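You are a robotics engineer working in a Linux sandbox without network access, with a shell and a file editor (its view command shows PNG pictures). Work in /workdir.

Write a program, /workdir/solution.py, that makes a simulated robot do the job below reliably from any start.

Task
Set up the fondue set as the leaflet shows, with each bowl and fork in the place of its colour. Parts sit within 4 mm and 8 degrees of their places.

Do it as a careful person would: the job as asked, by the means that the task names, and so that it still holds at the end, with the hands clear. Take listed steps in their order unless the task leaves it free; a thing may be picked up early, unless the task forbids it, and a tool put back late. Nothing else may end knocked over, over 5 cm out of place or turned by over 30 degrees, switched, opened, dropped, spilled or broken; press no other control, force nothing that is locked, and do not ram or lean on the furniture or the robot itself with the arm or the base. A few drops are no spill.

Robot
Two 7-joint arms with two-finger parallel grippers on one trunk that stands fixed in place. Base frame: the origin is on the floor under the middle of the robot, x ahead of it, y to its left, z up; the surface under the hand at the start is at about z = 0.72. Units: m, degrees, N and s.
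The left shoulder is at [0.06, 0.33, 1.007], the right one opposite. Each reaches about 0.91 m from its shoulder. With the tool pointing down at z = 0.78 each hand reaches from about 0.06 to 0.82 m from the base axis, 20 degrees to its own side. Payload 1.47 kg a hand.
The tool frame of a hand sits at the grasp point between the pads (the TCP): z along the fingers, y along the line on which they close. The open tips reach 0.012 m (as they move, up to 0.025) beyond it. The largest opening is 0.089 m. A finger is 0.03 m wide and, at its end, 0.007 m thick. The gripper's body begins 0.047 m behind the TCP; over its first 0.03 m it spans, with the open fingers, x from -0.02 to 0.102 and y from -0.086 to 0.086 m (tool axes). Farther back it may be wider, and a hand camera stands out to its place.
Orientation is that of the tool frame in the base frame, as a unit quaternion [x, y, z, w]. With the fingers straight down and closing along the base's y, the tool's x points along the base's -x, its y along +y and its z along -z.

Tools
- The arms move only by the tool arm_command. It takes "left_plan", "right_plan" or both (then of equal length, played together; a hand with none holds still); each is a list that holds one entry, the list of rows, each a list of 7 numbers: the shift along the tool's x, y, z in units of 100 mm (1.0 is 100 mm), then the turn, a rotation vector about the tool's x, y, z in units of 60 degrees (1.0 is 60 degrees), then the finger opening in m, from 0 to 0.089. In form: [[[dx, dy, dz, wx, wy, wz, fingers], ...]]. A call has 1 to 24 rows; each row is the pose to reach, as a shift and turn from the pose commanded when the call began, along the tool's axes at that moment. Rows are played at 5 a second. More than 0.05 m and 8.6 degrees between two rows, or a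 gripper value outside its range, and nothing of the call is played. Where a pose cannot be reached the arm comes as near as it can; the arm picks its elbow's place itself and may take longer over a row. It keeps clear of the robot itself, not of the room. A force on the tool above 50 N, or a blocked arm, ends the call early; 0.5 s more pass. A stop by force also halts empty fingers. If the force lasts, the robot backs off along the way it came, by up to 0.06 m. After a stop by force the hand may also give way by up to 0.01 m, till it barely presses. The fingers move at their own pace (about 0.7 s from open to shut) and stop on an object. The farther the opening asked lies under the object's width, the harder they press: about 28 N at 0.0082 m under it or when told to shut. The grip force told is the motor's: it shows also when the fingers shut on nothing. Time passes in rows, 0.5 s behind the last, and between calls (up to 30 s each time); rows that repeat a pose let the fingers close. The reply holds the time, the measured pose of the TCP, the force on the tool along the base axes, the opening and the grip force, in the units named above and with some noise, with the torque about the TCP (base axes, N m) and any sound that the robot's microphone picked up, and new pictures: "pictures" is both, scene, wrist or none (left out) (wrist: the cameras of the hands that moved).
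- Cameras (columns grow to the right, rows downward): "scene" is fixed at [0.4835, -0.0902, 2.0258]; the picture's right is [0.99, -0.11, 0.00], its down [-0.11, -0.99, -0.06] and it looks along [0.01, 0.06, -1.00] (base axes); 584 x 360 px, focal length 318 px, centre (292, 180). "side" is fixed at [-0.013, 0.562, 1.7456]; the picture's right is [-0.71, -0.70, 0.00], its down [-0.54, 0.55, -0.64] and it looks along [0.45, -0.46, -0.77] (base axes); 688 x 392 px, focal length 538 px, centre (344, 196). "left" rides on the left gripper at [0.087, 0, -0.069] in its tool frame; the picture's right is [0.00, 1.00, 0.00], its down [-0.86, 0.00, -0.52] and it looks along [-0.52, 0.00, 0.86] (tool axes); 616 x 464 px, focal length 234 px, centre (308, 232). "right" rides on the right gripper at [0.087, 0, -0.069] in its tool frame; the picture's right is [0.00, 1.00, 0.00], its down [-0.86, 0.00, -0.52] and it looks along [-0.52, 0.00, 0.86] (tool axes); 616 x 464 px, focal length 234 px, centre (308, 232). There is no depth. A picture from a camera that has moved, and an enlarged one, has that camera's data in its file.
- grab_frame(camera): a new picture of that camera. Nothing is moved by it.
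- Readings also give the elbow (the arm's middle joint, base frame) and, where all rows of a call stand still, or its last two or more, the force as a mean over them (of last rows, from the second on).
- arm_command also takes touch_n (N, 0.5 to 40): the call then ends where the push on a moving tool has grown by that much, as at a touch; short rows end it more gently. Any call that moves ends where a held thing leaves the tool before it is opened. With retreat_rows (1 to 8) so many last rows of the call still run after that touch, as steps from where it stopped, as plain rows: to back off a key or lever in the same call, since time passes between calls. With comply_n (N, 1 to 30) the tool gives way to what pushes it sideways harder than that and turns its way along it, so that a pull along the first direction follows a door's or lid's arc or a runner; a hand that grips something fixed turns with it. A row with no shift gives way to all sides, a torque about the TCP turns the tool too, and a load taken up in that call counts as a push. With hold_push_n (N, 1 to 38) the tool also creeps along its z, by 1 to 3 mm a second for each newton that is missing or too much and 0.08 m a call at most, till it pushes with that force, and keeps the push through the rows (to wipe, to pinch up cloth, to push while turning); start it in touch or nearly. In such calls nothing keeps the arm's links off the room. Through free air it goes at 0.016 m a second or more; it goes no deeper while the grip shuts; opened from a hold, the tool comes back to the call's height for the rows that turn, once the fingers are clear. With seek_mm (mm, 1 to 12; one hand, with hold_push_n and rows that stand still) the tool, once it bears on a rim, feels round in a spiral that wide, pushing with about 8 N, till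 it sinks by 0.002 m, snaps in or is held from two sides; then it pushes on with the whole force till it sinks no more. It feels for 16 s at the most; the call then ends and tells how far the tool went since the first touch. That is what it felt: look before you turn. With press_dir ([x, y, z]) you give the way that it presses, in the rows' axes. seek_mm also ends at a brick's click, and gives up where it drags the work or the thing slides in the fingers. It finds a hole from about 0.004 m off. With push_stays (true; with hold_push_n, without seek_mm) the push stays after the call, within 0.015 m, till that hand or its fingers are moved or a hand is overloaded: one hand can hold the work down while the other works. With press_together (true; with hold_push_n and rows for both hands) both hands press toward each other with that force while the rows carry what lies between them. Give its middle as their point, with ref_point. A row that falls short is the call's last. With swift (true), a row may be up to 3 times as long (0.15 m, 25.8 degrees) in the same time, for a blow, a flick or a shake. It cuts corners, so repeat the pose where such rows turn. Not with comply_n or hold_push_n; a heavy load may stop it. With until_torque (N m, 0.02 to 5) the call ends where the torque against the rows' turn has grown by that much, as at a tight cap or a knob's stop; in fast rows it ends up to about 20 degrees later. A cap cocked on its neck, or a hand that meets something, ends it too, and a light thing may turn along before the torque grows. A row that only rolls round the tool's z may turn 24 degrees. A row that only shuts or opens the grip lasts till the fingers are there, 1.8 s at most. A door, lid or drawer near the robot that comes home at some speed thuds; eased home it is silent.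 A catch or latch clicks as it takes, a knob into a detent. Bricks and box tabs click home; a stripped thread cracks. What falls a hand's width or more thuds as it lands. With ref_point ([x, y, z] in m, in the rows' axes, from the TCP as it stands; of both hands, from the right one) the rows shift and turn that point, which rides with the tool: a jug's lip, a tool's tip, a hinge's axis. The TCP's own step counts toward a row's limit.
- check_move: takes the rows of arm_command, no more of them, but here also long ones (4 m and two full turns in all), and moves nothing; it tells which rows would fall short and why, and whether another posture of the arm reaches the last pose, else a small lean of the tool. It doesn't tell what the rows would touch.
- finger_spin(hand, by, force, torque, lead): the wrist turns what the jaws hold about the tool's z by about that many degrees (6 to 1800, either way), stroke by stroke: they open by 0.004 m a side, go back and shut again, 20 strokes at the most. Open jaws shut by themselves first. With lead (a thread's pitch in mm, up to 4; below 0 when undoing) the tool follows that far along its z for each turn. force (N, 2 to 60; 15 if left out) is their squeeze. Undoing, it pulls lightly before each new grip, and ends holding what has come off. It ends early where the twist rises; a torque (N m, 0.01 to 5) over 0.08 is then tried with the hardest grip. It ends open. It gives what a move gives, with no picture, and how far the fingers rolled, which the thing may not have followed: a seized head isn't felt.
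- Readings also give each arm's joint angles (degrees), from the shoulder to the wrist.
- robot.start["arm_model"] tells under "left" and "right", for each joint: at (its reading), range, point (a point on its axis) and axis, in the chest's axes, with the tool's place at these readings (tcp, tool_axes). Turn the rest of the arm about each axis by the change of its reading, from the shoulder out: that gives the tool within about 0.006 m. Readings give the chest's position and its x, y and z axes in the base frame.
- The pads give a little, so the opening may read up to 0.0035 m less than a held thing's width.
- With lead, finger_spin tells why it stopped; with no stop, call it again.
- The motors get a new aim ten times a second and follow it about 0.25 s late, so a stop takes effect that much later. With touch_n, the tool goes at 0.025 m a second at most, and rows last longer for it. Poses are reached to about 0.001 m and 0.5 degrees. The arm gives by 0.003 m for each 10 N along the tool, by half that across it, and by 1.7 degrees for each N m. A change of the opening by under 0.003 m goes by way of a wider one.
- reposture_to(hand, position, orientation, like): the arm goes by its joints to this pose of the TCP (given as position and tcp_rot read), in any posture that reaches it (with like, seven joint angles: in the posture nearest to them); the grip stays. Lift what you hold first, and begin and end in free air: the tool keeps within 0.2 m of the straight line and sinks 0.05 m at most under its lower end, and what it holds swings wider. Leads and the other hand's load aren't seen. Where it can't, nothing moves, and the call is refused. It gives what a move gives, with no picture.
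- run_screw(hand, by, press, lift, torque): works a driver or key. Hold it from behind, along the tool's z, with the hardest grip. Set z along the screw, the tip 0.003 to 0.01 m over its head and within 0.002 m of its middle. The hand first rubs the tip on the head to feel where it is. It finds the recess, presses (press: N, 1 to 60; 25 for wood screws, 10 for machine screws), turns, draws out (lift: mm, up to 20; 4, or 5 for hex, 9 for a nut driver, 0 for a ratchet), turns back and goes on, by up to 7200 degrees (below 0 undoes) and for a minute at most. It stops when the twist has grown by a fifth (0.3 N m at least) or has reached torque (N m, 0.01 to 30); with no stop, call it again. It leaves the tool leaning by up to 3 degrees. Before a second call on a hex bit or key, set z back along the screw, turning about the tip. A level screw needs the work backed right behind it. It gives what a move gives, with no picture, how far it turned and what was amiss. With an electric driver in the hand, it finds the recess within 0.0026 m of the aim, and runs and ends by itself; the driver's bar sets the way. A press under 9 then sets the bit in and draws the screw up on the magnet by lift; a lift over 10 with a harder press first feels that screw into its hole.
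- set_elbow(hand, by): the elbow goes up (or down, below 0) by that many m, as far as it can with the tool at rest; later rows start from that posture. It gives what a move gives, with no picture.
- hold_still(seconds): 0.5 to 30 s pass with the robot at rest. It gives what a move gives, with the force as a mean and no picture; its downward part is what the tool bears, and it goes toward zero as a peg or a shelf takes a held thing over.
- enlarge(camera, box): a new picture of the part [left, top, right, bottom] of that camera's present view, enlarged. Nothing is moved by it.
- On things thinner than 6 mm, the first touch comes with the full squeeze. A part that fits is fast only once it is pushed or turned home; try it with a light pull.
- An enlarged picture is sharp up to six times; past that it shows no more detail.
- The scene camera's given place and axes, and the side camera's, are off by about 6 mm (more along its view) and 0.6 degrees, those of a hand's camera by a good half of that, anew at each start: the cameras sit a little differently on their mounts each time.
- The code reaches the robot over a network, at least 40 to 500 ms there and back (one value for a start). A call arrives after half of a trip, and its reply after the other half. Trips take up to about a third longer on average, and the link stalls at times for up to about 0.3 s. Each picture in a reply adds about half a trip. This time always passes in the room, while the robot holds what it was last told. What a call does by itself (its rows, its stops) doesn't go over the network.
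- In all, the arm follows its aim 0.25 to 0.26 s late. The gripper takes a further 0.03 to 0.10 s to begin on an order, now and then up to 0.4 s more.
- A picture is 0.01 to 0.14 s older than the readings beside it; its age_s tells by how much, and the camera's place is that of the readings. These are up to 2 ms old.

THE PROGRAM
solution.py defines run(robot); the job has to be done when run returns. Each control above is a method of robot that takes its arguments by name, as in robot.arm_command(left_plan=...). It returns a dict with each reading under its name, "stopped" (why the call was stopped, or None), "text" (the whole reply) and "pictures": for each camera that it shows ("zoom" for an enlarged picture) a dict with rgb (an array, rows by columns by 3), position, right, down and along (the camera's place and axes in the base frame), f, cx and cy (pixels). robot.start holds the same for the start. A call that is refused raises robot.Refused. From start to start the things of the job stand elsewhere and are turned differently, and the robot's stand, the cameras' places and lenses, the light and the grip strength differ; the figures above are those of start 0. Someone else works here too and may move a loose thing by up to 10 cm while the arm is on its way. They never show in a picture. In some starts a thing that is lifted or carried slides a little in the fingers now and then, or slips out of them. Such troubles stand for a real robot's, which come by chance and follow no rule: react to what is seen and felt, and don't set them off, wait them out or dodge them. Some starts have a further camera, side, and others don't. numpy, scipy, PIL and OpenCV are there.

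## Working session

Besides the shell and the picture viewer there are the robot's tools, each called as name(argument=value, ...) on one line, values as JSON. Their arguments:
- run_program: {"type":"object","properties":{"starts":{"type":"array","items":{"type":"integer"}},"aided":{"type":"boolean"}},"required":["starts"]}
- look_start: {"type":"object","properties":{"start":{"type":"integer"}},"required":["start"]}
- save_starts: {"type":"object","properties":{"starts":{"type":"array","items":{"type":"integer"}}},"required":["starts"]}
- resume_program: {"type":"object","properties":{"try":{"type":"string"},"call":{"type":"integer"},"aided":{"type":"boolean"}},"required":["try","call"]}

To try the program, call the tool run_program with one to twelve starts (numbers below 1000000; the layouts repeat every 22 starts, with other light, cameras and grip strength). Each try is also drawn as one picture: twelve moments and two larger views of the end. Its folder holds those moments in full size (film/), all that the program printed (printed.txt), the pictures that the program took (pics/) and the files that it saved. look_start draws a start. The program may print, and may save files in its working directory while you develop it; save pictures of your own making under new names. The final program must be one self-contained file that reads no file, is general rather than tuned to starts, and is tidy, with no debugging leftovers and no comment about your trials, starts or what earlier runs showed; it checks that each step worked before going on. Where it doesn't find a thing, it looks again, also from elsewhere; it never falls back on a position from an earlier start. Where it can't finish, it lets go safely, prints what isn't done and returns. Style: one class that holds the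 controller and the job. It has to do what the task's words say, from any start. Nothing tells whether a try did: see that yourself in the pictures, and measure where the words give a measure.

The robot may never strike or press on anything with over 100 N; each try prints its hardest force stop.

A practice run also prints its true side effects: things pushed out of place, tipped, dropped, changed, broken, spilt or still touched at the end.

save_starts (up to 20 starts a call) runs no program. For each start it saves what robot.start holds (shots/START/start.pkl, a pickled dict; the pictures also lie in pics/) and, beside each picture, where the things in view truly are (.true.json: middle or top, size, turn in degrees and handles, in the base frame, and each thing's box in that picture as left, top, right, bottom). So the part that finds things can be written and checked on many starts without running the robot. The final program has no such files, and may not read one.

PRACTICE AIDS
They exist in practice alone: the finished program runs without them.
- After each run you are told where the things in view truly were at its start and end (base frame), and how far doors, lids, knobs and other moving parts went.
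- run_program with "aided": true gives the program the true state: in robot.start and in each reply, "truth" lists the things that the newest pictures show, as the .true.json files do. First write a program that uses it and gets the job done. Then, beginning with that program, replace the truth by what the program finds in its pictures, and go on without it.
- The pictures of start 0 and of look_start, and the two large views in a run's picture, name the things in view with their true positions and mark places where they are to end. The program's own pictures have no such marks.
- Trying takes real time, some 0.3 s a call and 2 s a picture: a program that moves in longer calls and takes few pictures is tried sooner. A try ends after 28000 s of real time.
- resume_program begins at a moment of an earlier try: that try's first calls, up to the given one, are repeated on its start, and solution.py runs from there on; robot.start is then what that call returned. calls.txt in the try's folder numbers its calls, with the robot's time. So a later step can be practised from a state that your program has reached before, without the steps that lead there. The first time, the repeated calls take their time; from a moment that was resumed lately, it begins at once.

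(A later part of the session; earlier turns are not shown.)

```bash
cd /workdir; cat src/d_sight.py
```

```text
# ---------------------------------------------------------------- seeing

# Hue range (degrees) and least saturation of each colour.
COLOURS = {'red': (-25, 10, 0.38), 'yellow': (30, 65, 0.45), 'green': (75, 175, 0.2), 'blue': (200, 250, 0.33)}
# How far a fit may shift (m) and turn (radians) a thing from where it was expected, about the base axes.
FLAT = np.array([0.03, 0.03, 1e-5, 1e-5, 1e-5, 0.2])
PROPPED = np.array([0.03, 0.03, 0.008, 0.02, 0.02, 0.2])
SHIFTED = np.array([0.001, 0.001, 1e-5, 1e-5, 1e-5, 1e-5])
UPRIGHT = np.array([0.03, 0.03, 0.004, 0.003, 0.003, 0.3])
LOOSE = np.array([0.03, 0.03, 0.004, 0.12, 0.12, 0.3])
SEATED = np.array([0.002, 0.002, 0.004, 0.004, 0.004, 0.01])
TURNED = np.array([0.001, 0.001, 0.001, 0.003, 0.003, 0.3])
FALLEN = np.array([0.03, 0.03, 0.03, 0.25, 0.25, 0.25])
# The same for a camera on its mount.
MOUNT_PLAY = np.array([0.004, 0.004, 0.008, 0.007, 0.007, 0.007])


def make_view(picture, hand, body):
    """A picture prepared for fitting. The body is the hand that took it, as a thing that hides others."""
    rgb = np.float32(picture['rgb'])
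    smooth = cv2.GaussianBlur(rgb, (0, 0), 1.0)
    hue, saturation, value = cv2.split(cv2.cvtColor(smooth, cv2.COLOR_RGB2HSV))
    paints = {name: ((hue - low) % 360 < high - low) & (saturation > least)
              for name, (low, high, least) in COLOURS.items()}
    paints['grey'] = (saturation < 0.22) | (np.abs(hue - 230) < 45) & (saturation < 0.5)
    paints['black'] = value < 0.45 * np.percentile(value[::4, ::4], 90)
    camera = camera_pose(picture)
    return Record(hand=hand, body=body, given=camera, camera=camera, f=picture['f'], size=np.array(rgb.shape[1::-1]),
                  centre=np.array([picture['cx'], picture['cy']]) - 0.5, paints=paints,
                  slopes=[cv2.Sobel(smooth, -1, across, 1 - across, scale=1 / 8) for across in (1, 0)],
                  light=cv2.blur(rgb.mean(axis=2), (7, 7)) + 25)


def camera_pose(picture):
    result = shifted(np.eye(4), picture['position'])
    result[:3, :3] = Rotation.from_matrix(np.transpose([picture[key] for key in ('right', 'down', 'along')])).as_matrix()
    return result


def project(view, points):
    local = unapply(view.camera, points)
    return local[..., :2] / np.maximum(local[..., 2:], 0.01) * view.f + view.centre


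def within(view, pixels, border=3):
    return ((pixels > border) & (pixels < view.size - 1 - border)).all(axis=-1)


def sample(image, pixels, method=cv2.INTER_LINEAR):
    return cv2.remap(image, np.float32(pixels), None, method, borderMode=cv2.BORDER_REPLICATE)


def unhidden(points, eye, thing, others):
    """Which points of a thing are hidden from the eye neither by itself nor by the others."""
    shown = np.ones(len(points), bool)
    middle = middle_of(thing)
    for other in [thing, *others]:
        for solid in other.shape.solids:
            place = other.pose @ solid.place
            along = np.clip((place[:3, 3] - middle) @ unit(eye - middle), 0, length(eye - middle))
            if length(middle + along * unit(eye - middle) - place[:3, 3]) < solid.reach + thing.shape.reach:
                shown[shown] = ~hides(solid, unapply(place, points[shown]), unapply(place, eye),
                                      -1.2 * MM if other is thing else 1.5 * MM)
    return shown


def outline(thing, eye, spacing, others=()):
    """The points of a thing's edges that show from the eye, with their tangents."""
    pieces = [(thing.pose, circle(hole[3], hole[:3], spacing / 2)) for hole in thing.shape.holes]
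    pieces += [(thing.pose, line(*ends, spacing)) for ends in thing.shape.lines]
    for solid in thing.shape.solids:
        place = thing.pose @ solid.place
        pieces += [(place, piece) for piece in edges_of(solid, unapply(place, eye), spacing)]
    points = np.vstack([apply(place, piece[0]) for place, piece in pieces])
    tangents = np.vstack([piece[1] @ place[:3, :3].T for place, piece in pieces])
    shown = unhidden(points, eye, thing, others)
    return points[shown], tangents[shown]


def surface(thing, eye, others=()):
    """Some points of a thing's coloured surface that show from the eye."""
    points = apply(thing.pose, thing.shape.coat)
    return points[unhidden(points, eye, thing, others)]


def normals_of(view, points, tangents):
    return unit(project(view, points + 0.1 * MM * tangents) - project(view, points))[:, ::-1] * [1, -1]


def edge_matches(view, thing, others, reach):
    """For each point of a thing's outline: the picture's edges across it, and how it moves with the thing."""
    eye = view.camera[:3, 3]
    grain = length(middle_of(thing) - eye) / view.f
    points, tangents = outline(thing, eye, max(2 * grain, thing.shape.reach / 35), [view.body, *others])
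    shown = within(view, project(view, points))
    if shown.sum() < 12:
        return None
    points, tangents = points[shown], tangents[shown]
    pixels, normals = project(view, points), normals_of(view, points, tangents)
    steps = np.arange(-int(reach / grain) - 3, int(reach / grain) + 4)
    probes = pixels[:, None] + steps[:, None] * normals[:, None]
    across, down = (sample(slope, probes) for slope in view.slopes)
    cosine, sine = normals.T[:, :, None, None]
    right_way, wrong_way = length(across * cosine + down * sine), length(across * sine - down * cosine)
    before, here, after = right_way[:, :-2], right_way[:, 1:-1], right_way[:, 2:]
    contrast = (np.maximum(right_way - 1.5 * wrong_way, 0) / sample(view.light, probes))[:, 1:-1] ** 2
    local = unapply(view.camera, points)
    sideways = np.c_[normals, -np.einsum('ij,ij->i', normals, local[:, :2]) / local[:, 2]]
    size = local[:, 2:] / view.f
    return Record(points=points, normals=sideways @ view.camera[:3, :3].T, grain=size,
                  spans=length(np.cross(tangents, unit(points - eye))),
                  offsets=(steps[1:-1] + (before - after) / np.minimum(2 * (before - 2 * here + after), -1e-6)) * size,
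                  strengths=((here >= before) & (here > after)) * contrast / (contrast + 0.035 ** 2))


def levers(match, frame):
    """How far a shift and turn about the frame's axes moves each point across its edge."""
    normals = match.normals @ frame[:3, :3]
    return np.c_[normals, np.cross(unapply(frame, match.points), normals)]


def fit(thing, views, others, play, reach=0.008, frame=None, first_change=np.zeros(6), mounts=None):
    """Moves a thing onto its edges in the views, within its play about the frame's axes.

    Given the corrections of the hands' camera mounts, it improves them too."""
    frame = pose(middle_of(thing)) if frame is None else frame
    start = between(frame, thing.pose)
    stiffness = 1 / np.r_[play, np.tile(MOUNT_PLAY if mounts else 1e-6 * MOUNT_PLAY, 2)] ** 2
    total = np.r_[first_change, np.zeros(12)]
    thing.pose = frame @ nudge(first_change) @ start
    first_mounts = dict(mounts or {})
    for width in (reach, reach / 2.5, 1.2 * MM):
        matches = {index: match for index, view in enumerate(views) if (match := edge_matches(view, thing, others, width))}
        for index, match in matches.items():
            match.levers = np.zeros((len(match.points), 18))
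            match.levers[:, :6] = levers(match, shifted(frame, frame[:3, :3] @ total[:3]))
            first = 6 + 6 * HANDS.index(views[index].hand)
            match.levers[:, first:first + 6] = -levers(match, views[index].camera)
        change = np.zeros(18)
        for spread in np.geomspace(width / 2, width / 6, 6):
            normal, pull = np.diag(stiffness), -stiffness * total
            for index, match in matches.items():
                misses = match.offsets - (match.levers @ change)[:, None]
                likely = match.strengths * np.exp(-0.5 * (misses / np.maximum(spread, 0.7 * match.grain)) ** 2)
                weights = likely / (likely.sum(axis=1, keepdims=True) + 0.1) / (0.4 * MM + 1.5 * match.grain) ** 2
                normal += match.levers.T @ (match.levers * weights.sum(axis=1, keepdims=True))
                pull += match.levers.T @ (weights * match.offsets).sum(axis=1)
            change = np.linalg.solve(normal, pull)
        total += change
        thing.pose = frame @ nudge(total[:6]) @ start
        for view in views if mounts else ():
            first = 6 + 6 * HANDS.index(view.hand)
            mounts[view.hand] = first_mounts[view.hand] @ nudge(total[first:first + 6])
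            view.camera = view.given @ mounts[view.hand]


def paint_share(thing, views, others):
    """How well the views show the thing's colour where it is thought to be, from 0 to 1."""
    if not thing.colour:
        return 1.0
    hits = []
    for view in views:
        pixels = project(view, surface(thing, view.camera[:3, 3], [view.body, *others]))
        columns, rows = np.round(pixels[within(view, pixels)]).astype(int).T
        hits += list(view.paints[thing.colour][rows, columns])
    return min(1.0, np.mean(hits) / thing.shape.painted) if hits else 0.0


def edge_maps(view, tolerance):
    """For eight directions, how strong an edge of that direction lies within the tolerance of each pixel."""
    across, down = view.slopes
    kernel = cv2.getStructuringElement(cv2.MORPH_ELLIPSE, (2 * tolerance + 1,) * 2)
    slopes = [length(across * np.float32(np.cos(turn)) + down * np.float32(np.sin(turn))) for turn in np.arange(8) * np.pi / 8]
    contrasts = [(np.maximum(slopes[index] - 2 * slopes[index - 4], 0) / view.light) ** 2 for index in range(8)]
    return np.array([cv2.dilate(contrast / (contrast + 0.05 ** 2), kernel) for contrast in contrasts])


def cover_of(view, things):
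    """The pixels of a view that the things take up."""
    covered = np.zeros(view.light.shape, np.uint8)
    for thing, solid in ((thing, solid) for thing in things for solid in thing.shape.solids):
        pixels = np.clip(project(view, apply(thing.pose, skin_of(solid, 0.05))), -5000, 5000)
        cv2.fillConvexPoly(covered, cv2.convexHull(pixels.astype(np.int32)), 1)
    return cv2.dilate(covered, np.ones((7, 7), np.uint8)) > 0


def likely_poses(thing, view, others, stances, centre, radius):
    """The poses that explain a view best, of stances shifted to all points within the radius of the centre."""
    eye, step = view.camera[:3, 3], max(2.5 * MM, thing.shape.thickness / (40 if len(thing.shape.lines) else 20))
    scale = view.f / length(centre - eye)
    taken = cover_of(view, [other for other in others if thing.kind not in KINDS or other.kind == 'leaflet'])
    maps = edge_maps(view, int(np.ceil(0.5 * step * scale))) * np.where(taken, np.float32(0.3), np.float32(1))
    paint = np.float32(view.paints[thing.colour] if thing.colour else np.ones_like(view.light))
    promising = cv2.blur(paint, (int(max(0.03, 1.3 * thing.shape.thickness) * scale),) * 2) > 0.15 * thing.shape.painted
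    count = min(15, int(radius / step) + 1)
    ticks, side = np.arange(-count, count + 1) * step, (2 * count + 1) * step
    shifts = np.stack(np.meshgrid(ticks, ticks, [0]), -1).reshape(-1, 3)
    tiles = np.arange(-round(radius / side), round(radius / side) + 1) * side
    coloured = apply(stances[0], thing.shape.coat).mean(axis=0)[None]
    found = []
    for tile in np.stack(np.meshgrid(tiles + centre[0], tiles + centre[1], [0]), -1).reshape(-1, 3):
        spots = shifts[(lookup(view, promising[None], 0, tile + coloured, shifts) > 0)
                       & (length((tile + shifts - centre)[:, :2]) <= radius + step)]
        for stance in stances if len(spots) else ():
            trial = placed(thing, shifted(stance, tile))
            points, tangents = outline(trial, eye, max(step, thing.shape.reach / 12))
            directions = np.round(heading(normals_of(view, points, tangents)) / 22.5).astype(int) % 8
            scores = lookup(view, maps, directions, points, spots)
            if thing.colour:
                scores *= np.minimum(1, lookup(view, paint[None], 0, surface(trial, eye), spots) / thing.shape.painted)
            for _ in range(2):
                best = np.argmax(scores)
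                found.append((scores[best], shifted(trial.pose, spots[best])))
                scores[length(spots - spots[best]) < 4 * step] = 0
    return found


def lookup(view, maps, layers, points, shifts):
    """The mean of the maps under the points, for each shift of them."""
    local = np.float32(unapply(view.camera, points)) + np.float32(shifts @ view.camera[:3, :3])[:, None]
    scale = np.float32(view.f) / np.maximum(local[..., 2], np.float32(0.01))
    columns, rows = ((local[..., axis] * scale + np.float32(view.centre[axis] + 0.5)).astype(np.int32) for axis in (0, 1))
    inside = (columns >= 0) & (columns < view.size[0]) & (rows >= 0) & (rows < view.size[1])
    return (maps[layers, rows * inside, columns * inside] * inside).sum(axis=1) / max(len(points), 1)


def support(thing, views, others):
    """How much of a thing's outline lies on edges in the views, and how much of it shows."""
    sums = np.zeros(2)
    for match in filter(None, (edge_matches(view, thing, others, 1.2 * MM) for view in views)):
        on_edge = (match.strengths * (np.abs(match.offsets) < 0.4 * MM + match.grain)).max(axis=1)
        sums += match.spans @ on_edge, match.spans.sum()
    return sums


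def showing(thing, views):
    """The views that show enough of a thing, and a slender one from its side."""
    return [view for view in views if within(view, project(view, skin_at(thing))).mean() > 0.5 - thing.shape.reach
            and not (thing.shape.slender and angle(view.camera[:3, 3] - middle_of(thing), thing.pose[:3, 2]) < 14)]


def changes(rises=(0,), about_x=(0,), about_y=(0,)):
    """All ways to combine rises with turns (degrees) about x or about y, as shifts and rotation vectors."""
    turns = {(turn, 0) for turn in about_x} | {(0, turn) for turn in about_y}
    return [np.r_[0, 0, rise, np.radians(turn), 0] for rise in rises for turn in sorted(turns)]


LEANING = changes(about_x=(0, -10, 10), about_y=(-10, 10))
# A held part is fast, has slid, or has also turned between the pads: the play, starts and reach of each fit.
SLIPS = [(np.array([0.0012, 0.0007, 0.0015, 0.01, 0.008, 0.02]), changes(), 0.004),
         (np.array([0.0012, 0.0007, 0.006, 0.01, 0.008, 0.02]), changes((0.005, -0.004, -0.009, -0.016)), 0.006),
         (np.array([0.003, 0.0007, 0.006, 0.02, 0.1, 0.03]),
          changes((0, -0.009), about_y=(0, -10, 10, -22, 22, -38, 38)), 0.008)]


def surest(findings):
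    return max(findings, key=lambda found: found.sure)


def fittest(findings):
    return max(findings, key=lambda found: found.evidence)


def plainest(*findings):
    """The first of the findings, unless a later and less likely one explains the views clearly better."""
    return findings[np.argmax([(found.evidence - 2 * rank) / (1 + 0.1 * rank) for rank, found in enumerate(findings)])]


def refine(thing, views, others, play, starts=changes(), reach=0.008, frame=None):
    """A copy of a thing fitted to the views from each of the starts, as it fits best.

    It is sure by the share of its outline that lies on edges, and its evidence is the amount of that outline."""
    frame = pose(middle_of(thing)) if frame is None else frame
    findings = [placed(thing, thing.pose) for _ in starts]
    for found, start in zip(findings, starts):
        fit(found, views, others, play, reach, frame, start)
        change = between(frame, found.pose) @ between(thing.pose, frame)
        surprise = ((np.r_[change[:3, 3], np.radians(turn_of(change))] / play) ** 2).sum()
        belief = paint_share(found, views, others) * np.exp(-0.01 * min(surprise, 15))
        on_edge, shown = support(found, views, others)
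        found.sure, found.evidence = belief * on_edge / (shown + 8), belief * on_edge - 0.3 * shown
    return fittest(findings)


def settle(part, views, others):
    """A copy of a part at rest fitted to close views of it. It is upright unless it clearly leans."""
    if part.base and part.shape.slender:
        return plainest(*(refine(part, views, others, SEATED, changes([rise]), 0.005) for rise in (0, 0.011)))
    level = pose(axes='z', angles=heading(part.pose[:3, 0]))
    level = placed(part, shifted(level, middle_of(part) - apply(level, part.shape.middle)))
    found = plainest(refine(level, views, others, UPRIGHT), refine(part, views, others, LOOSE, LEANING))
    return found if part.shape.slender else best_turned(found, views, others, [0])


def best_turned(found, views, others, flips):
    """A found part turned about its axis, and by the flips end for end, as it fits best."""
    centre = pose(found.shape.middle * UP)
    turns = list(itertools.product(range(0, KINDS[found.kind].period or 1, 15), flips))[1:]
    trials = [placed(found, found.pose @ centre @ pose(axes='zx', angles=turn) @ np.linalg.inv(centre)) for turn in turns]
    return fittest([found] + [refine(trial, views, others, TURNED, frame=found.pose @ centre) for trial in trials])


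def locate(thing, views, others, stances, centre, radius):
    """Searches the views for a thing in any of the stances. Gives copies of it where it may be."""
    likely = sorted((entry for view in views for entry in likely_poses(thing, view, others, stances, centre, radius)),
                    key=lambda entry: -entry[0])
    play, starts = (LOOSE, LEANING) if thing.kind in KINDS else (PROPPED if thing.kind == 'leaflet' else FLAT, changes())
    findings, tried = [], []
    for score, place in likely[:150]:
        trial, marks = placed(thing, place), apply(place, thing.shape.skin[::40])
        if len(tried) == 6 or findings and score < 0.7 * surest(findings).sure:
            break
        if not crowded(trial, others) and all(length(marks - old).max() > 0.2 * thing.shape.thickness for old in tried):
            tried.append(marks)
            found = refine(trial, showing(trial, views), others, play, starts, max(0.008, thing.shape.thickness / 12))
            findings += [] if crowded(found, others) else [found]
    return findings


def crowded(thing, others):
    """Whether a thing would share its room with another."""
    middle = middle_of(thing)
    for other in others:
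        slab = other.shape.solids[0]
        if (other.kind in KINDS) == (thing.kind in KINDS):
            if length(middle_of(other) - middle) < 0.3 * (thing.shape.thickness + other.shape.thickness):
                return True
        elif thing.kind in KINDS and distance_to(slab, unapply(other.pose @ slab.place, middle)) < -0.003:
            return True
    return False
```

```bash
cd /workdir; sed -n 1,330p src/f_job.py
```

```text
# ---------------------------------------------------------------- the job

SURE = 0.42     # how sure a fit must be for a thing that is where it was expected
PLAIN = 0.55    # and for one that was searched for
# The spots that each hand looks at first, and the areas (middle, radius) in which things are sought first.
SURVEY = {'right': [(0.42, -0.45, TABLE), (0.72, -0.45, TABLE), (0.86, -0.10, 0.82), (0.52, -0.06, TABLE)],
          'left': [(0.44, 0.24, TABLE), (0.73, 0.27, TABLE), (0.86, 0.02, 0.82)]}
AREAS = {'board': ((0.57, -0.05, TABLE), 0.3), 'leaflet': ((0.88, -0.03, TABLE), 0.25)}
WHOLE_TABLE = ((0.6, -0.1, TABLE), 0.65)
PARKING = {'right': tool_pose([0.33, -0.55, 1.12, -30, 0, 0]), 'left': tool_pose([0.33, 0.55, 1.12, 30, 0, 0])}
LINE_OF_SIGHT = np.array([-np.sin(np.radians(15)), 0, np.cos(np.radians(15))])


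class FondueSetter:
    """Drives the arms and sets up the fondue set. A step that goes wrong raises RuntimeError."""

    def __init__(self, robot):
        self.robot = robot
        self.reading = robot.start
        self.shoulders = {hand: np.add(robot.start['arm_model'][hand]['point'][0], robot.start['chest position'])
                          for hand in HANDS}
        self.lenses = {hand: robot.start['pictures'][hand] for hand in HANDS}
        self.cameras = {hand: between(self.tool(hand), camera_pose(self.lenses[hand])) for hand in HANDS}
        self.mounts = {hand: np.eye(4) for hand in HANDS}
        self.openings = dict.fromkeys(HANDS, WIDEST)
        self.active = None
        self.load = None
        self.bumped = False
        self.spoilt = []
        self.vacated = []
        self.parts = [self.new_thing(*step) for step in STEPS]
        self.things = [self.new_thing(name) for name in ('board', 'rack', 'leaflet', 'tray')] + self.parts
        self.board = self.thing('board')

    @staticmethod
    def new_thing(name, colour=None, carrier=None, seat=None):
        return Record(kind=name, shape=SHAPES[name], colour=colour, carrier=carrier, seat=seat, pose=None, base=None,
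                      name=f'{colour} {name}' if name in ('bowl', 'fork') else name, last_seen=None, done=False)

    def thing(self, name):
        return next(thing for thing in self.things if thing.name == name)

    def known(self, but=None):
        return [thing for thing in self.things if thing.pose is not None and thing is not but]

    # ------------------------------------------------------------ moving

    def tool(self, hand):
        result = shifted(np.eye(4), self.reading[f'{hand}_position'])
        result[:3, :3] = Rotation.from_quat(self.reading[f'{hand}_tcp_rot']).as_matrix()
        return result

    def play(self, hand, poses, **options):
        """Takes the tool through the poses and lets it settle. Tells why it stopped early, if it did."""
        poses = [*poses, poses[-1]]
        for first in range(0, len(poses), 24):
            steps = [between(self.tool(hand), place) for place in poses[first:first + 24]]
            rows = [[*(step[:3, 3] / 0.1).tolist(), *(turn_of(step) / 60).tolist(), self.openings[hand]] for step in steps]
            self.reading = self.robot.arm_command(**{f'{hand}_plan': [rows]}, pictures='none', **options)
            if self.load:
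                self.check_load()
            if self.reading['stopped']:
                return self.reading['stopped']
        return None

    def slide(self, hand, target, step=0.02, **options):
        return self.play(hand, glide(self.tool(hand), target, step), **options)

    def set_fingers(self, hand, opening):
        self.openings[hand] = float(opening)
        self.play(hand, [self.tool(hand)] * 2)

    def has_reached(self, hand, target, distance=0.008):
        error = between(self.tool(hand), target)
        return length(error[:3, 3]) < distance and length(turn_of(error)) < 3

    def span(self, hand):
        """The widest that the fingers stand on their next move."""
        return max(self.openings[hand], self.reading[f'{hand}_width'])

    def carried(self):
        """Points on what the hand holds, in the tool's axes."""
        return apply(np.linalg.inv(self.load.grasp.place), self.load.part.shape.skin) if self.load else np.zeros((0, 3))

    def obstacles(self):
        return self.known(self.load and self.load.part)

    def has_room(self, hand, tool, room):
        """Whether the arm, open or with its load, can be at a pose with this much room around it."""
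        skin = arm_skin(self.shoulders[hand], tool[None], self.span(hand), self.carried())
        return (np.isfinite(strain(arm_posture(self.shoulders[hand], tool[None]))[0])
                and free_room(skin, self.obstacles(), room) >= room)

    def travel(self, hand, target):
        """Takes the tool to a pose on a way that is clear, with the other arm out of the way."""
        if self.active != hand:
            if self.active:
                self.travel(self.active, PARKING[self.active])
            self.active = hand
        for _ in range(3):
            start = self.tool(hand)
            path = clear_path(self.shoulders[hand], start, target, self.span(hand), self.carried(), self.obstacles(),
                              0.025 if self.load else 0.038)
            if path is None:
                if self.has_room(hand, start, 0.01):
                    break
                self.slide(hand, shifted(start, 0.04 * UP), 0.01, touch_n=8)
            elif self.play(hand, [*path, path[-1]]):
                self.back_off(hand, [start, *path])
                break
            elif self.has_reached(hand, target):
                return
            else:
                with contextlib.suppress(self.robot.Refused):
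                    self.reposture(hand, self.tool(hand))
        self.spoilt.append(target)
        raise RuntimeError(f'the {hand} hand ' + ('met something' if self.bumped else 'found no way'))

    def back_off(self, hand, path):
        """Goes a few steps back along a path on which the arm met something."""
        self.bumped = True
        errors = [between(self.tool(hand), place) for place in path]
        nearest = np.argmin([length(error[:3, 3]) + length(turn_of(error)) / 300 for error in errors])
        for place in path[nearest::-1][1:4]:
            self.slide(hand, place, 0.01, touch_n=15)

    def reposture(self, hand, tool):
        """Takes the arm by its joints into its usual posture for a pose of the tool."""
        self.reading = self.robot.reposture_to(
            hand=hand, position=tool[:3, 3].tolist(), orientation=Rotation.from_matrix(tool[:3, :3]).as_quat().tolist(),
            like=arm_posture(self.shoulders[hand], tool[None]).joints[0].tolist())

    # ------------------------------------------------------------ looking

    def view(self, hand, *points):
        """A picture of the hand's camera, enlarged to the points."""
        lens = self.lenses[hand]
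        local = unapply(self.tool(hand) @ self.cameras[hand] @ self.mounts[hand], np.vstack(points))
        pixels = local[:, :2] / np.maximum(local[:, 2:], 0.02) * lens['f'] + [lens['cx'], lens['cy']]
        size = np.array(lens['rgb'].shape[1::-1])
        box = np.r_[np.clip(pixels.min(axis=0) - 10, 0, size - 100), np.clip(pixels.max(axis=0) + 10, 100, size)]
        self.reading = {**self.reading, **self.robot.enlarge(camera=hand, box=box.astype(int).tolist())}
        picture = self.reading['pictures']['zoom']
        body = Record(pose=camera_pose(picture) @ np.linalg.inv(self.cameras[hand]),
                      shape=Record(solids=fingers(round(self.reading[f'{hand}_width'] / MM))[0]))
        view = make_view(picture, hand, body)
        view.camera = view.given @ self.mounts[hand]
        return view

    def close_views(self, hand, part, tools):
        """Views of a part from each of the tool's poses."""
        views = []
        for tool in tools:
            if not self.has_reached(hand, tool, 0.003):
                self.travel(hand, tool)
            around = circle(part.shape.radius + 0.02, apply(part.pose, part.shape.middle * UP), 0.01)[0]
            views.append(self.view(hand, skin_at(part), around))
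        return views

    def beside(self, hand, tool):
        """A free pose near the tool's that gives a second view of what is under it."""
        sides = sorted((-1, 1), key=lambda side: side * tool[:3, 1] @ (tool[:3, 3] - self.tool(hand)[:3, 3]))
        choices = [shifted(tool, rise * UP + side * 0.05 * tool[:3, 1]) for rise in (0.02, 0.05, 0.09) for side in sides]
        return next((choice for choice in choices if self.has_room(hand, choice, 0.02)), shifted(tool, 0.05 * UP))

    def look_at(self, spot, radius, hand=None, swing=0, lean=15):
        """A view of the surroundings of a spot, with the tool as near to the swing and lean as the arm allows."""
        spot, distance = np.array(spot), max(0.24, 1.85 * radius)
        hand = self.load.hand if self.load else hand or min(
            HANDS, key=lambda name: length(spot - self.shoulders[name]) - 0.15 * (name == self.active))
        shoulder = self.shoulders[hand]
        choices = np.array(list(itertools.product(range(-90, 91, 15), range(0, 61, 10), (1, 1.25, 1.5))), float)
        tools = tool_pose(np.c_[np.zeros((len(choices), 3)), choices[:, 0] + heading(spot - shoulder), choices[:, 1],
                                np.zeros(len(choices))])
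        tools[:, :3, 3] = spot - np.einsum('nij,nj->ni', tools[:, :3, :3],
                                           LINE_OF_SIGHT * distance * choices[:, 2:] + self.cameras[hand][:3, 3])
        costs = (strain(arm_posture(shoulder, tools)) + np.abs(choices[:, 0] - swing) / 40
                 + np.abs(choices[:, 1] - lean) / 20 + 3 * choices[:, 2])
        self.openings[hand] = 0.0 if self.load else WIDEST
        for index in np.argsort(costs)[:np.isfinite(costs).sum()]:
            if self.has_room(hand, tools[index], 0.03):
                self.travel(hand, tools[index])
                return self.view(hand, *(circle(radius, spot + UP * height, 0.02)[0] for height in (0, 0.03)))
        raise RuntimeError(f'the {hand} hand cannot look there')

    def move_to(self, thing, place):
        """Notes a thing's new pose, and that of what sits in it."""
        before, thing.pose = thing.pose, place
        for part in self.known():
            if part.base is thing:
                self.move_to(part, place @ between(before, part.pose))

    def accept(self, thing, found, least=SURE):
        """Takes over the pose at which a thing was found, if that is sure enough. Tells whether it is."""
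        if found.sure >= least:
            self.move_to(thing, found.pose)
        return found.sure >= least

    def lose(self, part):
        part.last_seen, part.pose, part.base, part.done = part.pose, None, None, False

    def measure(self, part, views):
        """Corrects the pose of a part at rest by the views, and notes in which seat it is."""
        if not self.accept(part, settle(part, views, self.known(part))):
            self.lose(part)
            raise RuntimeError(f'the {part.name} is not where it was')
        self.note_seat(part)

    def note_seat(self, part):
        """Notes whether a part sits in a seat, and whether that is its place."""
        part.base, part.done = None, False
        for base, seat in self.seats_for(part):
            place = self.seat_pose(base, seat)
            distance, tilt, spin = misplacement(part, place)
            if distance < 0.0035 and tilt < 4:
                part.base, part.done = base, (base.name, seat) == (part.carrier, part.seat) and spin < 5
                self.move_to(part, pose(np.r_[middle_of(part)[:2] if part.shape.slender else part.pose[:2, 3], place[2, 3]],
                                        'z', heading(part.pose[:3, 0])))

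    def seats_for(self, part):
        """The free seats that a part of this kind fits, as the carrier and the place in it."""
        seats = [(self.thing(other.carrier), other.seat) for other in self.parts if other.kind == part.kind]
        seats += [(self.thing('rack'), seat) for seat in RACK_SEATS.get(part.kind, ())]
        return [(base, seat) for base, seat in seats if base.pose is not None and (base.done or base.kind not in KINDS)
                and not any(length(other.pose[:3, 3] - self.seat_pose(base, seat)[:3, 3]) < 0.008
                            for other in self.known(part) if other.kind == part.kind)]

    def seat_pose(self, base, seat, spin=0):
        along = heading(base.pose[:3, 1]) if base.kind == 'rack' else heading(self.board.pose[:3, 0])
        return pose(apply(base.pose, np.array(seat) * MM), 'z', along + spin)

    def in_seats(self, part, views, seats):
        """Copies of a part fitted to the views in each of the seats."""
        trials = [placed(part, self.seat_pose(base, seat)) for base, seat in seats]
        return [refine(trial, showing(trial, views), self.known(part), SEATED, reach=0.004) for trial in trials]

    def spot_standing(self, thing, views, centre, radius):
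        """Searches the views for a thing as it stands when it is laid out. Tells whether they plainly show it."""
        others = self.known(thing)
        if thing.kind in RACK_SEATS:
            findings = self.in_seats(thing, views, [seat for seat in self.seats_for(thing) if seat[0].kind == 'rack'])
        else:
            findings = locate(thing, views, others, stances_of(thing), np.array(centre), radius)
        if not findings:
            return False
        if thing.kind not in KINDS:
            return self.accept(thing, fittest(findings), PLAIN - 0.05)
        found = surest(findings)
        thing.last_seen = found.pose
        if not thing.shape.slender:
            found = best_turned(found, showing(found, views), others, [0])
        if self.accept(thing, found, SURE if thing.shape.slender else PLAIN):
            self.note_seat(thing)
        return thing.pose is not None

    def spot_anyhow(self, part, view, centre, radius):
        """Searches a view for a part in any pose, and makes sure of it from two sides. Tells whether it is found."""
        others = self.known(part)
        findings = (self.in_seats(part, [view], self.seats_for(part))
                    + locate(part, [view], others, falls_of(part), np.array(centre), radius))
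        doubted = []
        for found in sorted(findings, key=lambda found: -found.sure):
            middle = middle_of(found)
            if found.sure < 0.25 or len(doubted) == 3:
                break
            if any(length(middle - earlier) < 0.02 for earlier in doubted):
                continue
            views = [self.look_at(middle, part.shape.reach + 0.04, swing=swing, lean=35) for swing in (-55, 55)]
            ray = (view.camera[:3, 3] - middle) / (view.camera[2, 3] - middle[2])
            trials = [placed(part, shifted(found.pose, rise * ray)) for rise in (0, -0.02, 0.02, 0.045, 0.08)]
            found = fittest(refine(trial, views + [view], others, FALLEN, reach=0.012) for trial in trials)
            found = refine(found, views + [view], others, FALLEN, changes(about_x=(0, -20, 20), about_y=(-20, 20)))
            found = refine(best_turned(found, views, others, [0, 180]), views, others, LOOSE, reach=0.004)
            if not crowded(found, others) and self.accept(part, found, SURE if part.shape.slender else PLAIN):
                self.note_seat(part)
                return True
            doubted.append(middle)
        return False

    def find(self, thing):
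        """Looks for a thing around where it was last seen, then all over the table. Tells whether it is found."""
        spots = [(spot, 0.25, swing) for swing in (45, -45) for hand in HANDS for spot in SURVEY[hand]]
        last = thing.last_seen if thing.pose is None else thing.pose
        if last is not None:
            near = np.r_[apply(last, thing.shape.middle)[:2], TABLE + 0.02]
            spots.sort(key=lambda entry: length(entry[0] - near))
            spots = [(near, 0.13 + thing.shape.reach, swing) for swing in (0, 70, -70)] + spots
        for spot, radius, swing in spots:
            try:
                view = self.look_at(spot, radius, swing=swing)
                if (self.spot_anyhow(thing, view, spot, radius) if thing.kind in KINDS
                        else self.spot_standing(thing, [view], spot, radius)):
                    return True
            except RuntimeError as setback:
                print(f'Setback: {setback}.')
        return False

    def check_furniture(self, thing):
        """Measures the board or the rack anew from two sides, and searches for it if it is gone. Gives the views."""
        for _ in range(2):
            views = [self.look_at(middle_of(thing), 0.19, swing=swing, lean=35) for swing in (-40, 40)]
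            if self.accept(thing, refine(thing, views, self.known(thing), FLAT, reach=0.012), PLAIN):
                break
            if not self.find(thing):
                raise RuntimeError(f'the {thing.name} is not to be seen')
        return views

    def calibrate(self, views):
        """Corrects the mounts of the hand cameras, and so the views, by looking at the board from all sides."""
        close = [self.look_at(middle_of(self.board) - 0.03 * UP, 0.18, hand, swing, lean)
                 for hand in HANDS[::-1] for swing, lean in ((-75, 15), (0, 40), (75, 15))]
        for reach, used in ((0.015, close), (0.006, views + close), (0.003, views + close)):
            fit(self.board, used, [], FLAT, reach, mounts=self.mounts)
            for view in views + close:
                view.camera = view.given @ self.mounts[view.hand]
        if refine(self.board, close, [], FLAT, reach=0.003).sure < 0.6:
            raise RuntimeError('the cameras could not be calibrated on the board')

    def survey(self):
        """Looks the table over and finds all things."""
        views = [self.look_at(spot, 0.25, hand) for hand in HANDS for spot in SURVEY[hand]]
        for thing in map(self.thing, ('board', 'leaflet', 'rack')):
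            if not self.spot_standing(thing, views, *AREAS.get(thing.kind, WHOLE_TABLE)) and not self.find(thing):
                raise RuntimeError(f'the {thing.name} is not to be seen')
            if thing is self.board:
                self.calibrate(views)
        forks = apply(self.thing('rack').pose, np.array([0.05, 0, 0.06]))
        views += [self.look_at(forks, 0.19, swing=swing, lean=45) for swing in (-30, 30)]
```

```bash
cd /workdir; sed -n 331,600p src/f_job.py; cat dev/trace.py dev/build.sh dev/mk.sh dev/lg.sh
```

```text
        for part in sorted(self.parts, key=lambda part: (part.kind == 'cup', -part.shape.reach)):
            self.spot_standing(part, views, *WHOLE_TABLE)
        for part in self.parts:
            if part.pose is None:
                self.find(part)
        for part in map(self.thing, ('ring', 'pot', 'lid')):
            if part.pose is not None and self.spot_standing(self.thing('tray'), views, middle_of(part) * (1 - UP) + TABLE * UP, 0.2):
                break

    # ------------------------------------------------------------ choosing moves

    def goals_in(self, part, base, seat, spins):
        return [Record(base=base, seat=seat, spin=spin, depth=KINDS[part.kind].depth,
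                       pose=self.seat_pose(base, seat, spin)) for spin in spins]

    def stops_for(self, part):
        """Places where a part can wait to be gripped anew, in groups that serve the next move alike."""
        period, others = KINDS[part.kind].period, self.known(part)
        for base, seat in self.seats_for(part):
            for spin in range(0, period or 1, 30):
                yield self.goals_in(part, base, seat, range(spin, spin + 360, period or 10))
        spots = self.vacated + [apply(thing.pose, np.array(spot) * MM) for thing in others
                                for spot in FLAT_SPOTS.get(thing.kind, ())]
        spots.sort(key=lambda spot: length(spot - (0.5, 0, TABLE)))
        stances = [(0, turn) for turn in range(0, period or 1, 30) if not part.shape.slender]
        stances += [(90, turn) for turn in range(0, 360, 30) if part.pose[2, 2] < 0.5]
        for tilt, turn in stances:
            places = [shifted(resting(part, tilt, turn, 0), spot) for spot in spots]
            free = [place for place in places
                    if free_room(apply(place, part.shape.skin) + 0.012 * UP, others, 0.011) >= 0.011]
            for place in free[:3]:
                yield [Record(base=None, depth=0.0, pose=place @ pose(angles=spin))
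                       for spin in range(0, 360, 360 if period == 360 else 10)]

    def plan(self, part, straight=True):
        """The next move for a part: into its place, or to a stop on the way from which that is easier."""
        hands = [self.load.hand] if self.load else sorted(HANDS, key=lambda hand: hand != self.active)
        shoulders, others = {hand: self.shoulders[hand] for hand in hands}, self.known(part)
        held = self.load and self.load.grasp
        finals = self.goals_in(part, self.thing(part.carrier), part.seat, range(0, 360, KINDS[part.kind].period or 10))
        move = best_move(part, finals, shoulders, others, self.spoilt, held=held) if straight else None
        limit, makeshifts = move.cost if move else np.inf, []
        for stops in self.stops_for(part):
            if limit < 4:
                break
            first = best_move(part, stops, shoulders, others, self.spoilt, limit - 2.5, held)
            if first:
                parked = Record(**{**vars(part), 'pose': first.goal.pose, 'base': first.goal.base})
                second = best_move(parked, finals, self.shoulders, others, self.spoilt, limit - 2 - first.cost)
                makeshifts.append(first)
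                if second:
                    move, limit = first, 2 + first.cost + second.cost
        if not move and not makeshifts:
            if not self.load:
                self.lose(part)
            raise RuntimeError(f'no hand can bring the {part.name} to its place')
        return move or min(makeshifts, key=lambda first: first.cost - 10 * first.goal.pose[2, 2])

    # ------------------------------------------------------------ handling

    def above(self, part, grasp):
        """The tool's pose on its way to a grasp, with the fingertips well over the part."""
        tool = part.pose @ grasp.place
        tips = apply(tool, fingers(round(grasp.width / MM))[1])[:, 2].min()
        return shifted(tool, (skin_at(part)[:, 2].max() - tips + 0.03) * way_in(tool))

    def approach(self, part):
        """Brings an open hand over a part and measures it from there, till the chosen grasp holds good."""
        for _ in range(4):
            move, base, expected = self.plan(part), part.base, skin_at(part)
            self.openings[move.hand] = move.grasp.opening
            above = self.above(part, move.grasp)
            views = self.close_views(move.hand, part, [self.beside(move.hand, above), above])
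            try:
                self.measure(part, views)
            except RuntimeError:
                if base and base.kind not in KINDS:
                    self.check_furniture(base)
                raise
            if length(skin_at(part) - expected).max() < 0.012 and np.isfinite(crowding(
                    self.shoulders[move.hand], part.pose @ move.grasp.place, move.grasp.opening, self.known())):
                return move
        raise RuntimeError(f'the {part.name} cannot be measured')

    def pick(self, part, hand, grasp):
        """Grips a part from above it and lifts it."""
        target = part.pose @ grasp.place
        self.slide(hand, shifted(self.above(part, grasp), -0.02 * way_in(target)), 0.01, touch_n=4)
        self.slide(hand, target, 0.01, touch_n=4)
        if self.has_reached(hand, target, 0.0035):
            self.set_fingers(hand, 0)
        if abs(self.reading[f'{hand}_width'] - grasp.width) > min(0.0045, 0.6 * grasp.width):
            self.spoilt.append(target)
            self.set_fingers(hand, grasp.opening)
            self.slide(hand, self.above(part, grasp), 0.01, touch_n=15)
            raise RuntimeError(f'the grip on the {part.name} missed')
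        grasp.place = grasp.place @ pose(between(target, self.tool(hand))[:3, 3] * [1, 0, 1])
        if not part.base and not part.shape.slender and skin_at(part)[:, 2].min() < TABLE + 0.002 and part.pose[2, 2] > 0.999:
            self.vacated.append(np.r_[part.pose[:2, 3], TABLE])
        rise = HOVER + (KINDS[part.kind].depth if part.base else 0.02)
        self.load = Record(part=part, hand=hand, grasp=grasp, width=self.reading[f'{hand}_width'], rechecked=0)
        part.base, part.done = None, False
        if self.slide(hand, shifted(self.tool(hand), rise * UP), 0.01, touch_n=20):
            self.spoilt.append(target)
            self.slide(hand, target, 0.005, touch_n=4)
            self.let_go()
            raise RuntimeError(f'the {part.name} does not come free')

    def check_load(self):
        """Follows the held part with the tool, and notices when the fingers have lost it."""
        load = self.load
        load.part.pose = self.tool(load.hand) @ np.linalg.inv(load.grasp.place)
        if self.reading[f'{load.hand}_width'] < 0.4 * load.width:
            self.load = None
            self.lose(load.part)
            raise RuntimeError(f'the {load.part.name} slipped out of the fingers')

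    def sight_in(self, goal, doubtful):
        """Measures the seat and the held part in one picture. Unless it is doubtful, the part is likely to have stayed fast."""
        part, hand, grasp = self.load.part, self.load.hand, self.load.grasp
        view = self.view(hand, skin_at(part), circle(0.07, goal.pose[:3, 3] + goal.depth * UP, 0.01)[0])
        tool, others = view.body.pose, self.known(part)
        part.pose = tool @ np.linalg.inv(grasp.place)
        pads = pose(apply(tool, grasp.contact), 'z', heading(tool[:3, 1]) - 90)
        findings = [refine(part, [view], others, play, starts, reach, pads) for play, starts, reach in SLIPS]
        self.accept(part, fittest(findings) if doubtful else plainest(*findings), 0.3)
        grasp.place = between(part.pose, tool)
        if goal.base:
            furniture = self.board if goal.base.kind in KINDS else goal.base
            found = refine(furniture, [view], self.known(furniture), SHIFTED, reach=0.004)
            if not self.accept(furniture, found, 0.35) and not self.load.rechecked:
                raise RuntimeError(f'the {furniture.name} is not where it was')
            goal.pose = self.seat_pose(goal.base, goal.seat, goal.spin)

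    def hover(self, goal, doubtful):
        """Brings the held part over its goal and corrects its place there. Tells whether it can go down from there."""
        hand, grasp, height = self.load.hand, self.load.grasp, (goal.depth + HOVER) * UP
        for _ in range(3):
            if not self.has_reached(hand, shifted(goal.pose @ grasp.place, height), 0.005):
                self.travel(hand, shifted(goal.pose @ grasp.place, height))
            self.sight_in(goal, doubtful)
            seated, doubtful = goal.pose @ grasp.place, False
            if np.isinf(crowding(self.shoulders[hand], seated, grasp.width + ROOM / 2, self.obstacles())):
                break
            if self.has_reached(hand, shifted(seated, height), 0.006):
                return True
        return False

    def set_in(self, seated, depth):
        """Lowers the held part till it bears, and feels around if that is on the rim. Tells whether it went in."""
        hand = self.load.hand
        line_down = shifted(seated, (depth + 0.006) * UP)
        self.slide(hand, line_down, 0.01, touch_n=4)
        for spiral in (3, 5, None):
            line_down[2, 3] = seated[2, 3] - (0.007 if depth else 0.02)
            self.slide(hand, line_down, max(0.002, depth / 18), touch_n=4)
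            line_down = self.tool(hand)
            if not (spiral and depth and 0.003 < line_down[2, 3] - seated[2, 3] < 0.02):
                break
            self.play(hand, [line_down] * 6, hold_push_n=4, seek_mm=spiral, press_dir=(-line_down[2, :3]).tolist())
            line_down = self.tool(hand)
        short = line_down[2, 3] - seated[2, 3]
        if (-0.004 < short < np.clip(depth - 0.005, 0.003, 0.02) if depth else short < 0.01) and angle(
                line_down[:3, 2], seated[:3, 2]) < 3:
            return True
        self.slide(hand, shifted(line_down, (depth + HOVER - short) * UP), 0.01, touch_n=20)
        return False

    def put(self, goal):
        """Sets the held part down at its goal, lets go and looks how it rests.

        The camera hardly sees a slender part turn between the pads, so after a miss such turns are tried."""
        part, hand, grasp = self.load.part, self.load.hand, self.load.grasp
        turn = np.degrees(0.006 / length(apply(grasp.place, grasp.contact)))
        for misses, turns in enumerate((0, 0, 1, -1, 2, -2, 3, -3) if part.shape.slender and goal.base else (0, 0)):
            if not self.hover(goal, doubtful=misses == 1):
                break
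            place = twisted(grasp, turns * turn)
            if self.set_in(goal.pose @ place, goal.depth):
                grasp.place, part.pose = place, self.tool(hand) @ np.linalg.inv(place)
                self.let_go()
                part.pose, part.base = goal.pose, goal.base
                self.measure(part, self.close_views(hand, part, [self.tool(hand), self.beside(hand, self.tool(hand))]))
                return
        self.spoilt.append(goal.pose @ grasp.place)
        raise RuntimeError(f'the {part.name} does not go where it should')

    def let_go(self):
        load, self.load = self.load, None
        self.set_fingers(load.hand, load.grasp.opening)
        self.slide(load.hand, self.above(load.part, load.grasp), 0.01, touch_n=15)

    # ------------------------------------------------------------ the whole job

    def set_up(self, part):
        """Brings a part to its place, starting over after each setback. Tells whether there was one."""
        self.spoilt, setbacks = [], []
        for _ in range(25):
            try:
                if self.bumped:
                    self.review()
                if self.load:
                    self.load.rechecked += 1
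                    self.check_furniture(self.board)
                    self.put(self.plan(part, straight=self.load.rechecked % 2).goal)
                elif part.pose is None and not self.find(part):
                    break
                else:
                    move = self.approach(part)
                    if not part.done:
                        self.pick(part, move.hand, move.grasp)
                        self.put(move.goal)
                if part.done:
                    return bool(setbacks)
            except (RuntimeError, self.robot.Refused) as setback:
                print(f'Setback: {setback}.')
                setbacks.append(str(setback))
                if setbacks[-4:].count(str(setback)) == 4:
                    break
        raise RuntimeError(f'the {part.name} could not be set in its place')

    def review(self):
        """Looks at the board from two sides and measures again the parts that should sit on it uncovered."""
        views, self.bumped = self.check_furniture(self.board), False
        for part in self.parts:
            cover = KINDS[part.kind].cover
            if part.done and not (cover and self.thing(cover).done):
                try:
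                    self.measure(part, views)
                except RuntimeError as setback:
                    print(f'Setback: {setback}.')

    def stand_back(self):
        """Sets down what is still held and takes the hands clear."""
        try:
            if self.load:
                self.put(self.plan(self.load.part, straight=False).goal)
        except RuntimeError:
            if self.load:
                self.slide(self.load.hand, shifted(self.tool(self.load.hand), -0.3 * UP), 0.01, touch_n=4)
                self.let_go()
        self.travel(self.active, PARKING[self.active])

    def work(self):
        try:
            for hand in HANDS[::-1]:
                self.reposture(hand, PARKING[hand])
            self.survey()
            for _ in range(2 * len(self.parts)):
                to_do = [part for part in self.parts if not part.done]
                if to_do and (self.set_up(to_do[0]) or len(to_do) == 1):
                    self.review()
        except (RuntimeError, self.robot.Refused) as trouble:
            print(f'Stopped: {trouble}.')
        try:
            self.stand_back()
        except (RuntimeError, self.robot.Refused) as trouble:
            print(f'The hands may not be clear: {trouble}.')
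        left_over = [part.name for part in self.parts if not part.done]
        print(f'Not done: {", ".join(left_over)}.' if left_over else 'The fondue set is set up.')


def run(robot):
    FondueSetter(robot).work()


# ======== development trace (not part of the final program)
import pickle, time, traceback
_log = open('log.txt', 'w'); _views = []; _state = Record(truth=[], calls=0, job=None, t0=time.time())
def say(*a): print(f"[{_state.calls} {_state.job.reading.get('time_s', 0):.0f}s]", *a, file=_log, flush=True)
_NAMES = {'cup': 'candle cup', 'tea light': 'tea light', 'ring': 'pot ring', 'pot': 'fondue pot', 'lid': 'fondue lid', 'leg': 'stand leg', 'board': 'fondue board'}
def true_of(t):
    n = _NAMES.get(t.kind, f'{t.colour} dip bowl' if t.kind == 'bowl' else f'{t.colour} fondue fork')
    c = [x for x in _state.truth if x['name'] == n]
    return min(c, key=lambda x: length(np.array(x['centre']) - apply(t.pose, t.shape.middle))) if c and t.pose is not None else None
def versus(t):
    if t.pose is None: return 'lost'
    x = true_of(t); s = f"{apply(t.pose, t.shape.middle).round(4)} tilt {angle(t.pose[:3, 2], UP):.1f} yaw {heading(t.pose[:3, 0]):.1f}"
    if x: s += f" | err {((apply(t.pose, t.shape.middle) - x['centre']) / MM).round(1)} true tilt {x['tilt']} yaw {x['yaw']}"
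    return s
class Proxy:
    def __init__(s, r): s._r = r
    def __getattr__(s, n):
        f = getattr(s._r, n)
        if n in ('start', 'Refused'): return f
        def g(**k):
            _state.calls += 1
            try: r = f(**k)
            except s._r.Refused as e: say('REFUSED', n, e); raise
            if r.get('truth') is not None and r.get('pictures'): _state.truth = r['truth']
            if n == 'arm_command':
                h = 'right' if 'right_plan' in k else 'left'; J = _state.job; T0 = J.tool(h); row = k[h + '_plan'][0][-1]
                want = T0 @ nudge(np.r_[np.array(row[:3]) * 0.1, np.radians(row[3:6]) * 60]); old = J.reading; J.reading = r; T = J.tool(h); J.reading = old
                q = np.array(r[h + '_joint angles']); nat = arm_posture(J.shoulders[h], T[None]).joints[0]
                say(f"   {h[0]} n{len(k[h + '_plan'][0])} {'T%g' % k['touch_n'] if 'touch_n' in k else ''}{'SEEK' if 'seek_mm' in k else ''} at {coordinates_of(T)[:3].round(4)} {coordinates_of(T)[3:].round(1)} miss {((T[:3, 3] - want[:3, 3]) / MM).round(1)} {length(turn_of(between(T, want))):.1f} w {r[h + '_width'] / MM:.1f} F {r[h + '_ft_force']} el {length(np.array(r[h + '_elbow']) - arm_posture(J.shoulders[h], T[None]).elbow[0]) / MM:.0f}",
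                    ('STOP ' + str(r['stopped'])) if r['stopped'] else '', *[f'{a}={b}' for a, b in r.items() if 'sound' in a or 'heard' in a], q.round().tolist() if r['stopped'] and 'touch' not in r['stopped'] else '')
            elif n != 'enlarge': say('  ', n, r['stopped'])
            return r
        return g
def wrap(name, after=None, before=None):
    f = getattr(FondueSetter, name)
    def g(self, *a, **k):
        if before: before(self, *a, **k)
        r = f(self, *a, **k)
        if after: after(self, r, *a, **k)
        return r
    setattr(FondueSetter, name, g)
def snapshot(J): return [(t.name, t.kind, t.colour, None if t.pose is None else t.pose.copy()) for t in J.things]
def after_view(J, v, hand, *pts):
    v.call = _state.calls
    _views.append(dict(call=_state.calls, hand=hand, mount=J.mounts[hand].copy(), tool=v.body.pose, width=J.reading[hand + '_width'], before=snapshot(J), truth=_state.truth, fits=[], held=J.load.part.name if J.load else None))
wrap('view', after_view)
_accept = FondueSetter.accept
def accept(J, t, found, least=SURE):
    p0 = t.pose; r = _accept(J, t, found, least)
    moved = '' if p0 is None else ((apply(found.pose, t.shape.middle) - apply(p0, t.shape.middle)) / MM).round(1)
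    say('accept', t.name, 'OK' if r else 'FAILED', f'{found.sure:.2f} moved {moved}', versus(found))
    if _views: _views[-1]['fits'].append((t.name, found.pose if p0 is None else p0, found.pose, found.sure, [i for i, x in enumerate(J.things) if x is t][0]))
    return r
FondueSetter.accept = accept
wrap('note_seat', lambda J, r, t: say('seat', t.name, t.base and t.base.name, t.done) if t.base else None)
wrap('spot_standing', lambda J, r, t, *a, **k: None if r else say('spot_standing', t.name, r))
wrap('spot_anyhow', lambda J, r, t, *a, **k: say('spot_anyhow', t.name, r, f'cpu {time.process_time():.0f}'))
wrap('plan', lambda J, m, p, *a, **k: say('PLAN', p.name, m.hand, f"lean {coordinates_of(m.grasp.place)[4]:.0f} width {m.grasp.width / MM:.0f} cost {m.cost:.2f} to {(m.goal.base.name, m.goal.seat, m.goal.spin) if m.goal.base else m.goal.pose[:3, 3].round(3)} cpu {time.process_time():.0f}"))
wrap('set_in', lambda J, r, seated, d: say('set_in', r, f'left {(J.tool(J.load.hand)[2, 3] - seated[2, 3]) / MM:.1f}'))
wrap('survey', lambda J, r: say('mounts', [np.r_[m[:3, 3] / MM, turn_of(m)].round(2) for m in J.mounts.values()], f'cpu {time.process_time():.0f}'))
wrap('set_up', lambda J, r, p: say('DONE', p.name))
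_print = print
def print(*a, **k):
    _print(*a, **k)
    if 'file' not in k: say('PRINT', *a)
def run(robot):
    J = _state.job = FondueSetter(Proxy(robot))
    try: J.work()
    except Exception: say(traceback.format_exc()); _print(traceback.format_exc()[-600:])
    finally:
        pickle.dump(dict(views=_views, end=snapshot(J), mounts=J.mounts), open('trace.pkl', 'wb')); say(f'real {time.time() - _state.t0:.0f}s cpu {time.process_time():.0f}s')
#!/bin/bash
# usage: build.sh [extra dev files...]
cd /workdir; cat src/a_head.py src/b_shapes.py src/c_arm.py src/d_sight.py src/e_plan.py src/f_job.py "$@" > solution.py; python -m py_compile solution.py && wc -l solution.py
#!/bin/bash
# usage: mk.sh "args for core 1" "args for core 2"
cd /workdir; export OMP_NUM_THREADS=1 OPENBLAS_NUM_THREADS=1
(timeout 560 python dev/mock.py $1 > /tmp/a.txt 2>&1 & timeout 560 python dev/mock.py $2 > /tmp/b.txt 2>&1; wait); cut -c1-200 /tmp/a.txt /tmp/b.txt | uniq -c | sed 's/^ *1 //' | head -${3:-60}
#!/bin/bash
# usage: lg.sh run from to [m]  (m: with moves)
f=$(ls -d /workdir/runs/$1|head -1)/log.txt
awk -F'[[ ]' -v a=$2 -v b=$3 '$2>=a && $2<=b' $f | { if [ -z "$4" ]; then grep -v '\]    [lr] n'; else cat; fi; } | sed -E 's/np.float64\(([-0-9]*)[^)]*\)/\1/g; s/STOP stopped in row ([0-9]+) \([a-z]* hand\): the force on the tool ch.*/TOUCH r\1/; s/ +/ /g; s/\[ /[/g; s/ \]/]/g; s/^\[([0-9]+) [0-9]+s\]/\1/; s/ yaw [-0-9.]+//g; s/ cpu [0-9]+//; s/accept //; s/0\.([0-9]{3})[0-9]/.\1/g; s/ true tilt/ t/' | uniq | cut -c1-${W:-170}
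```

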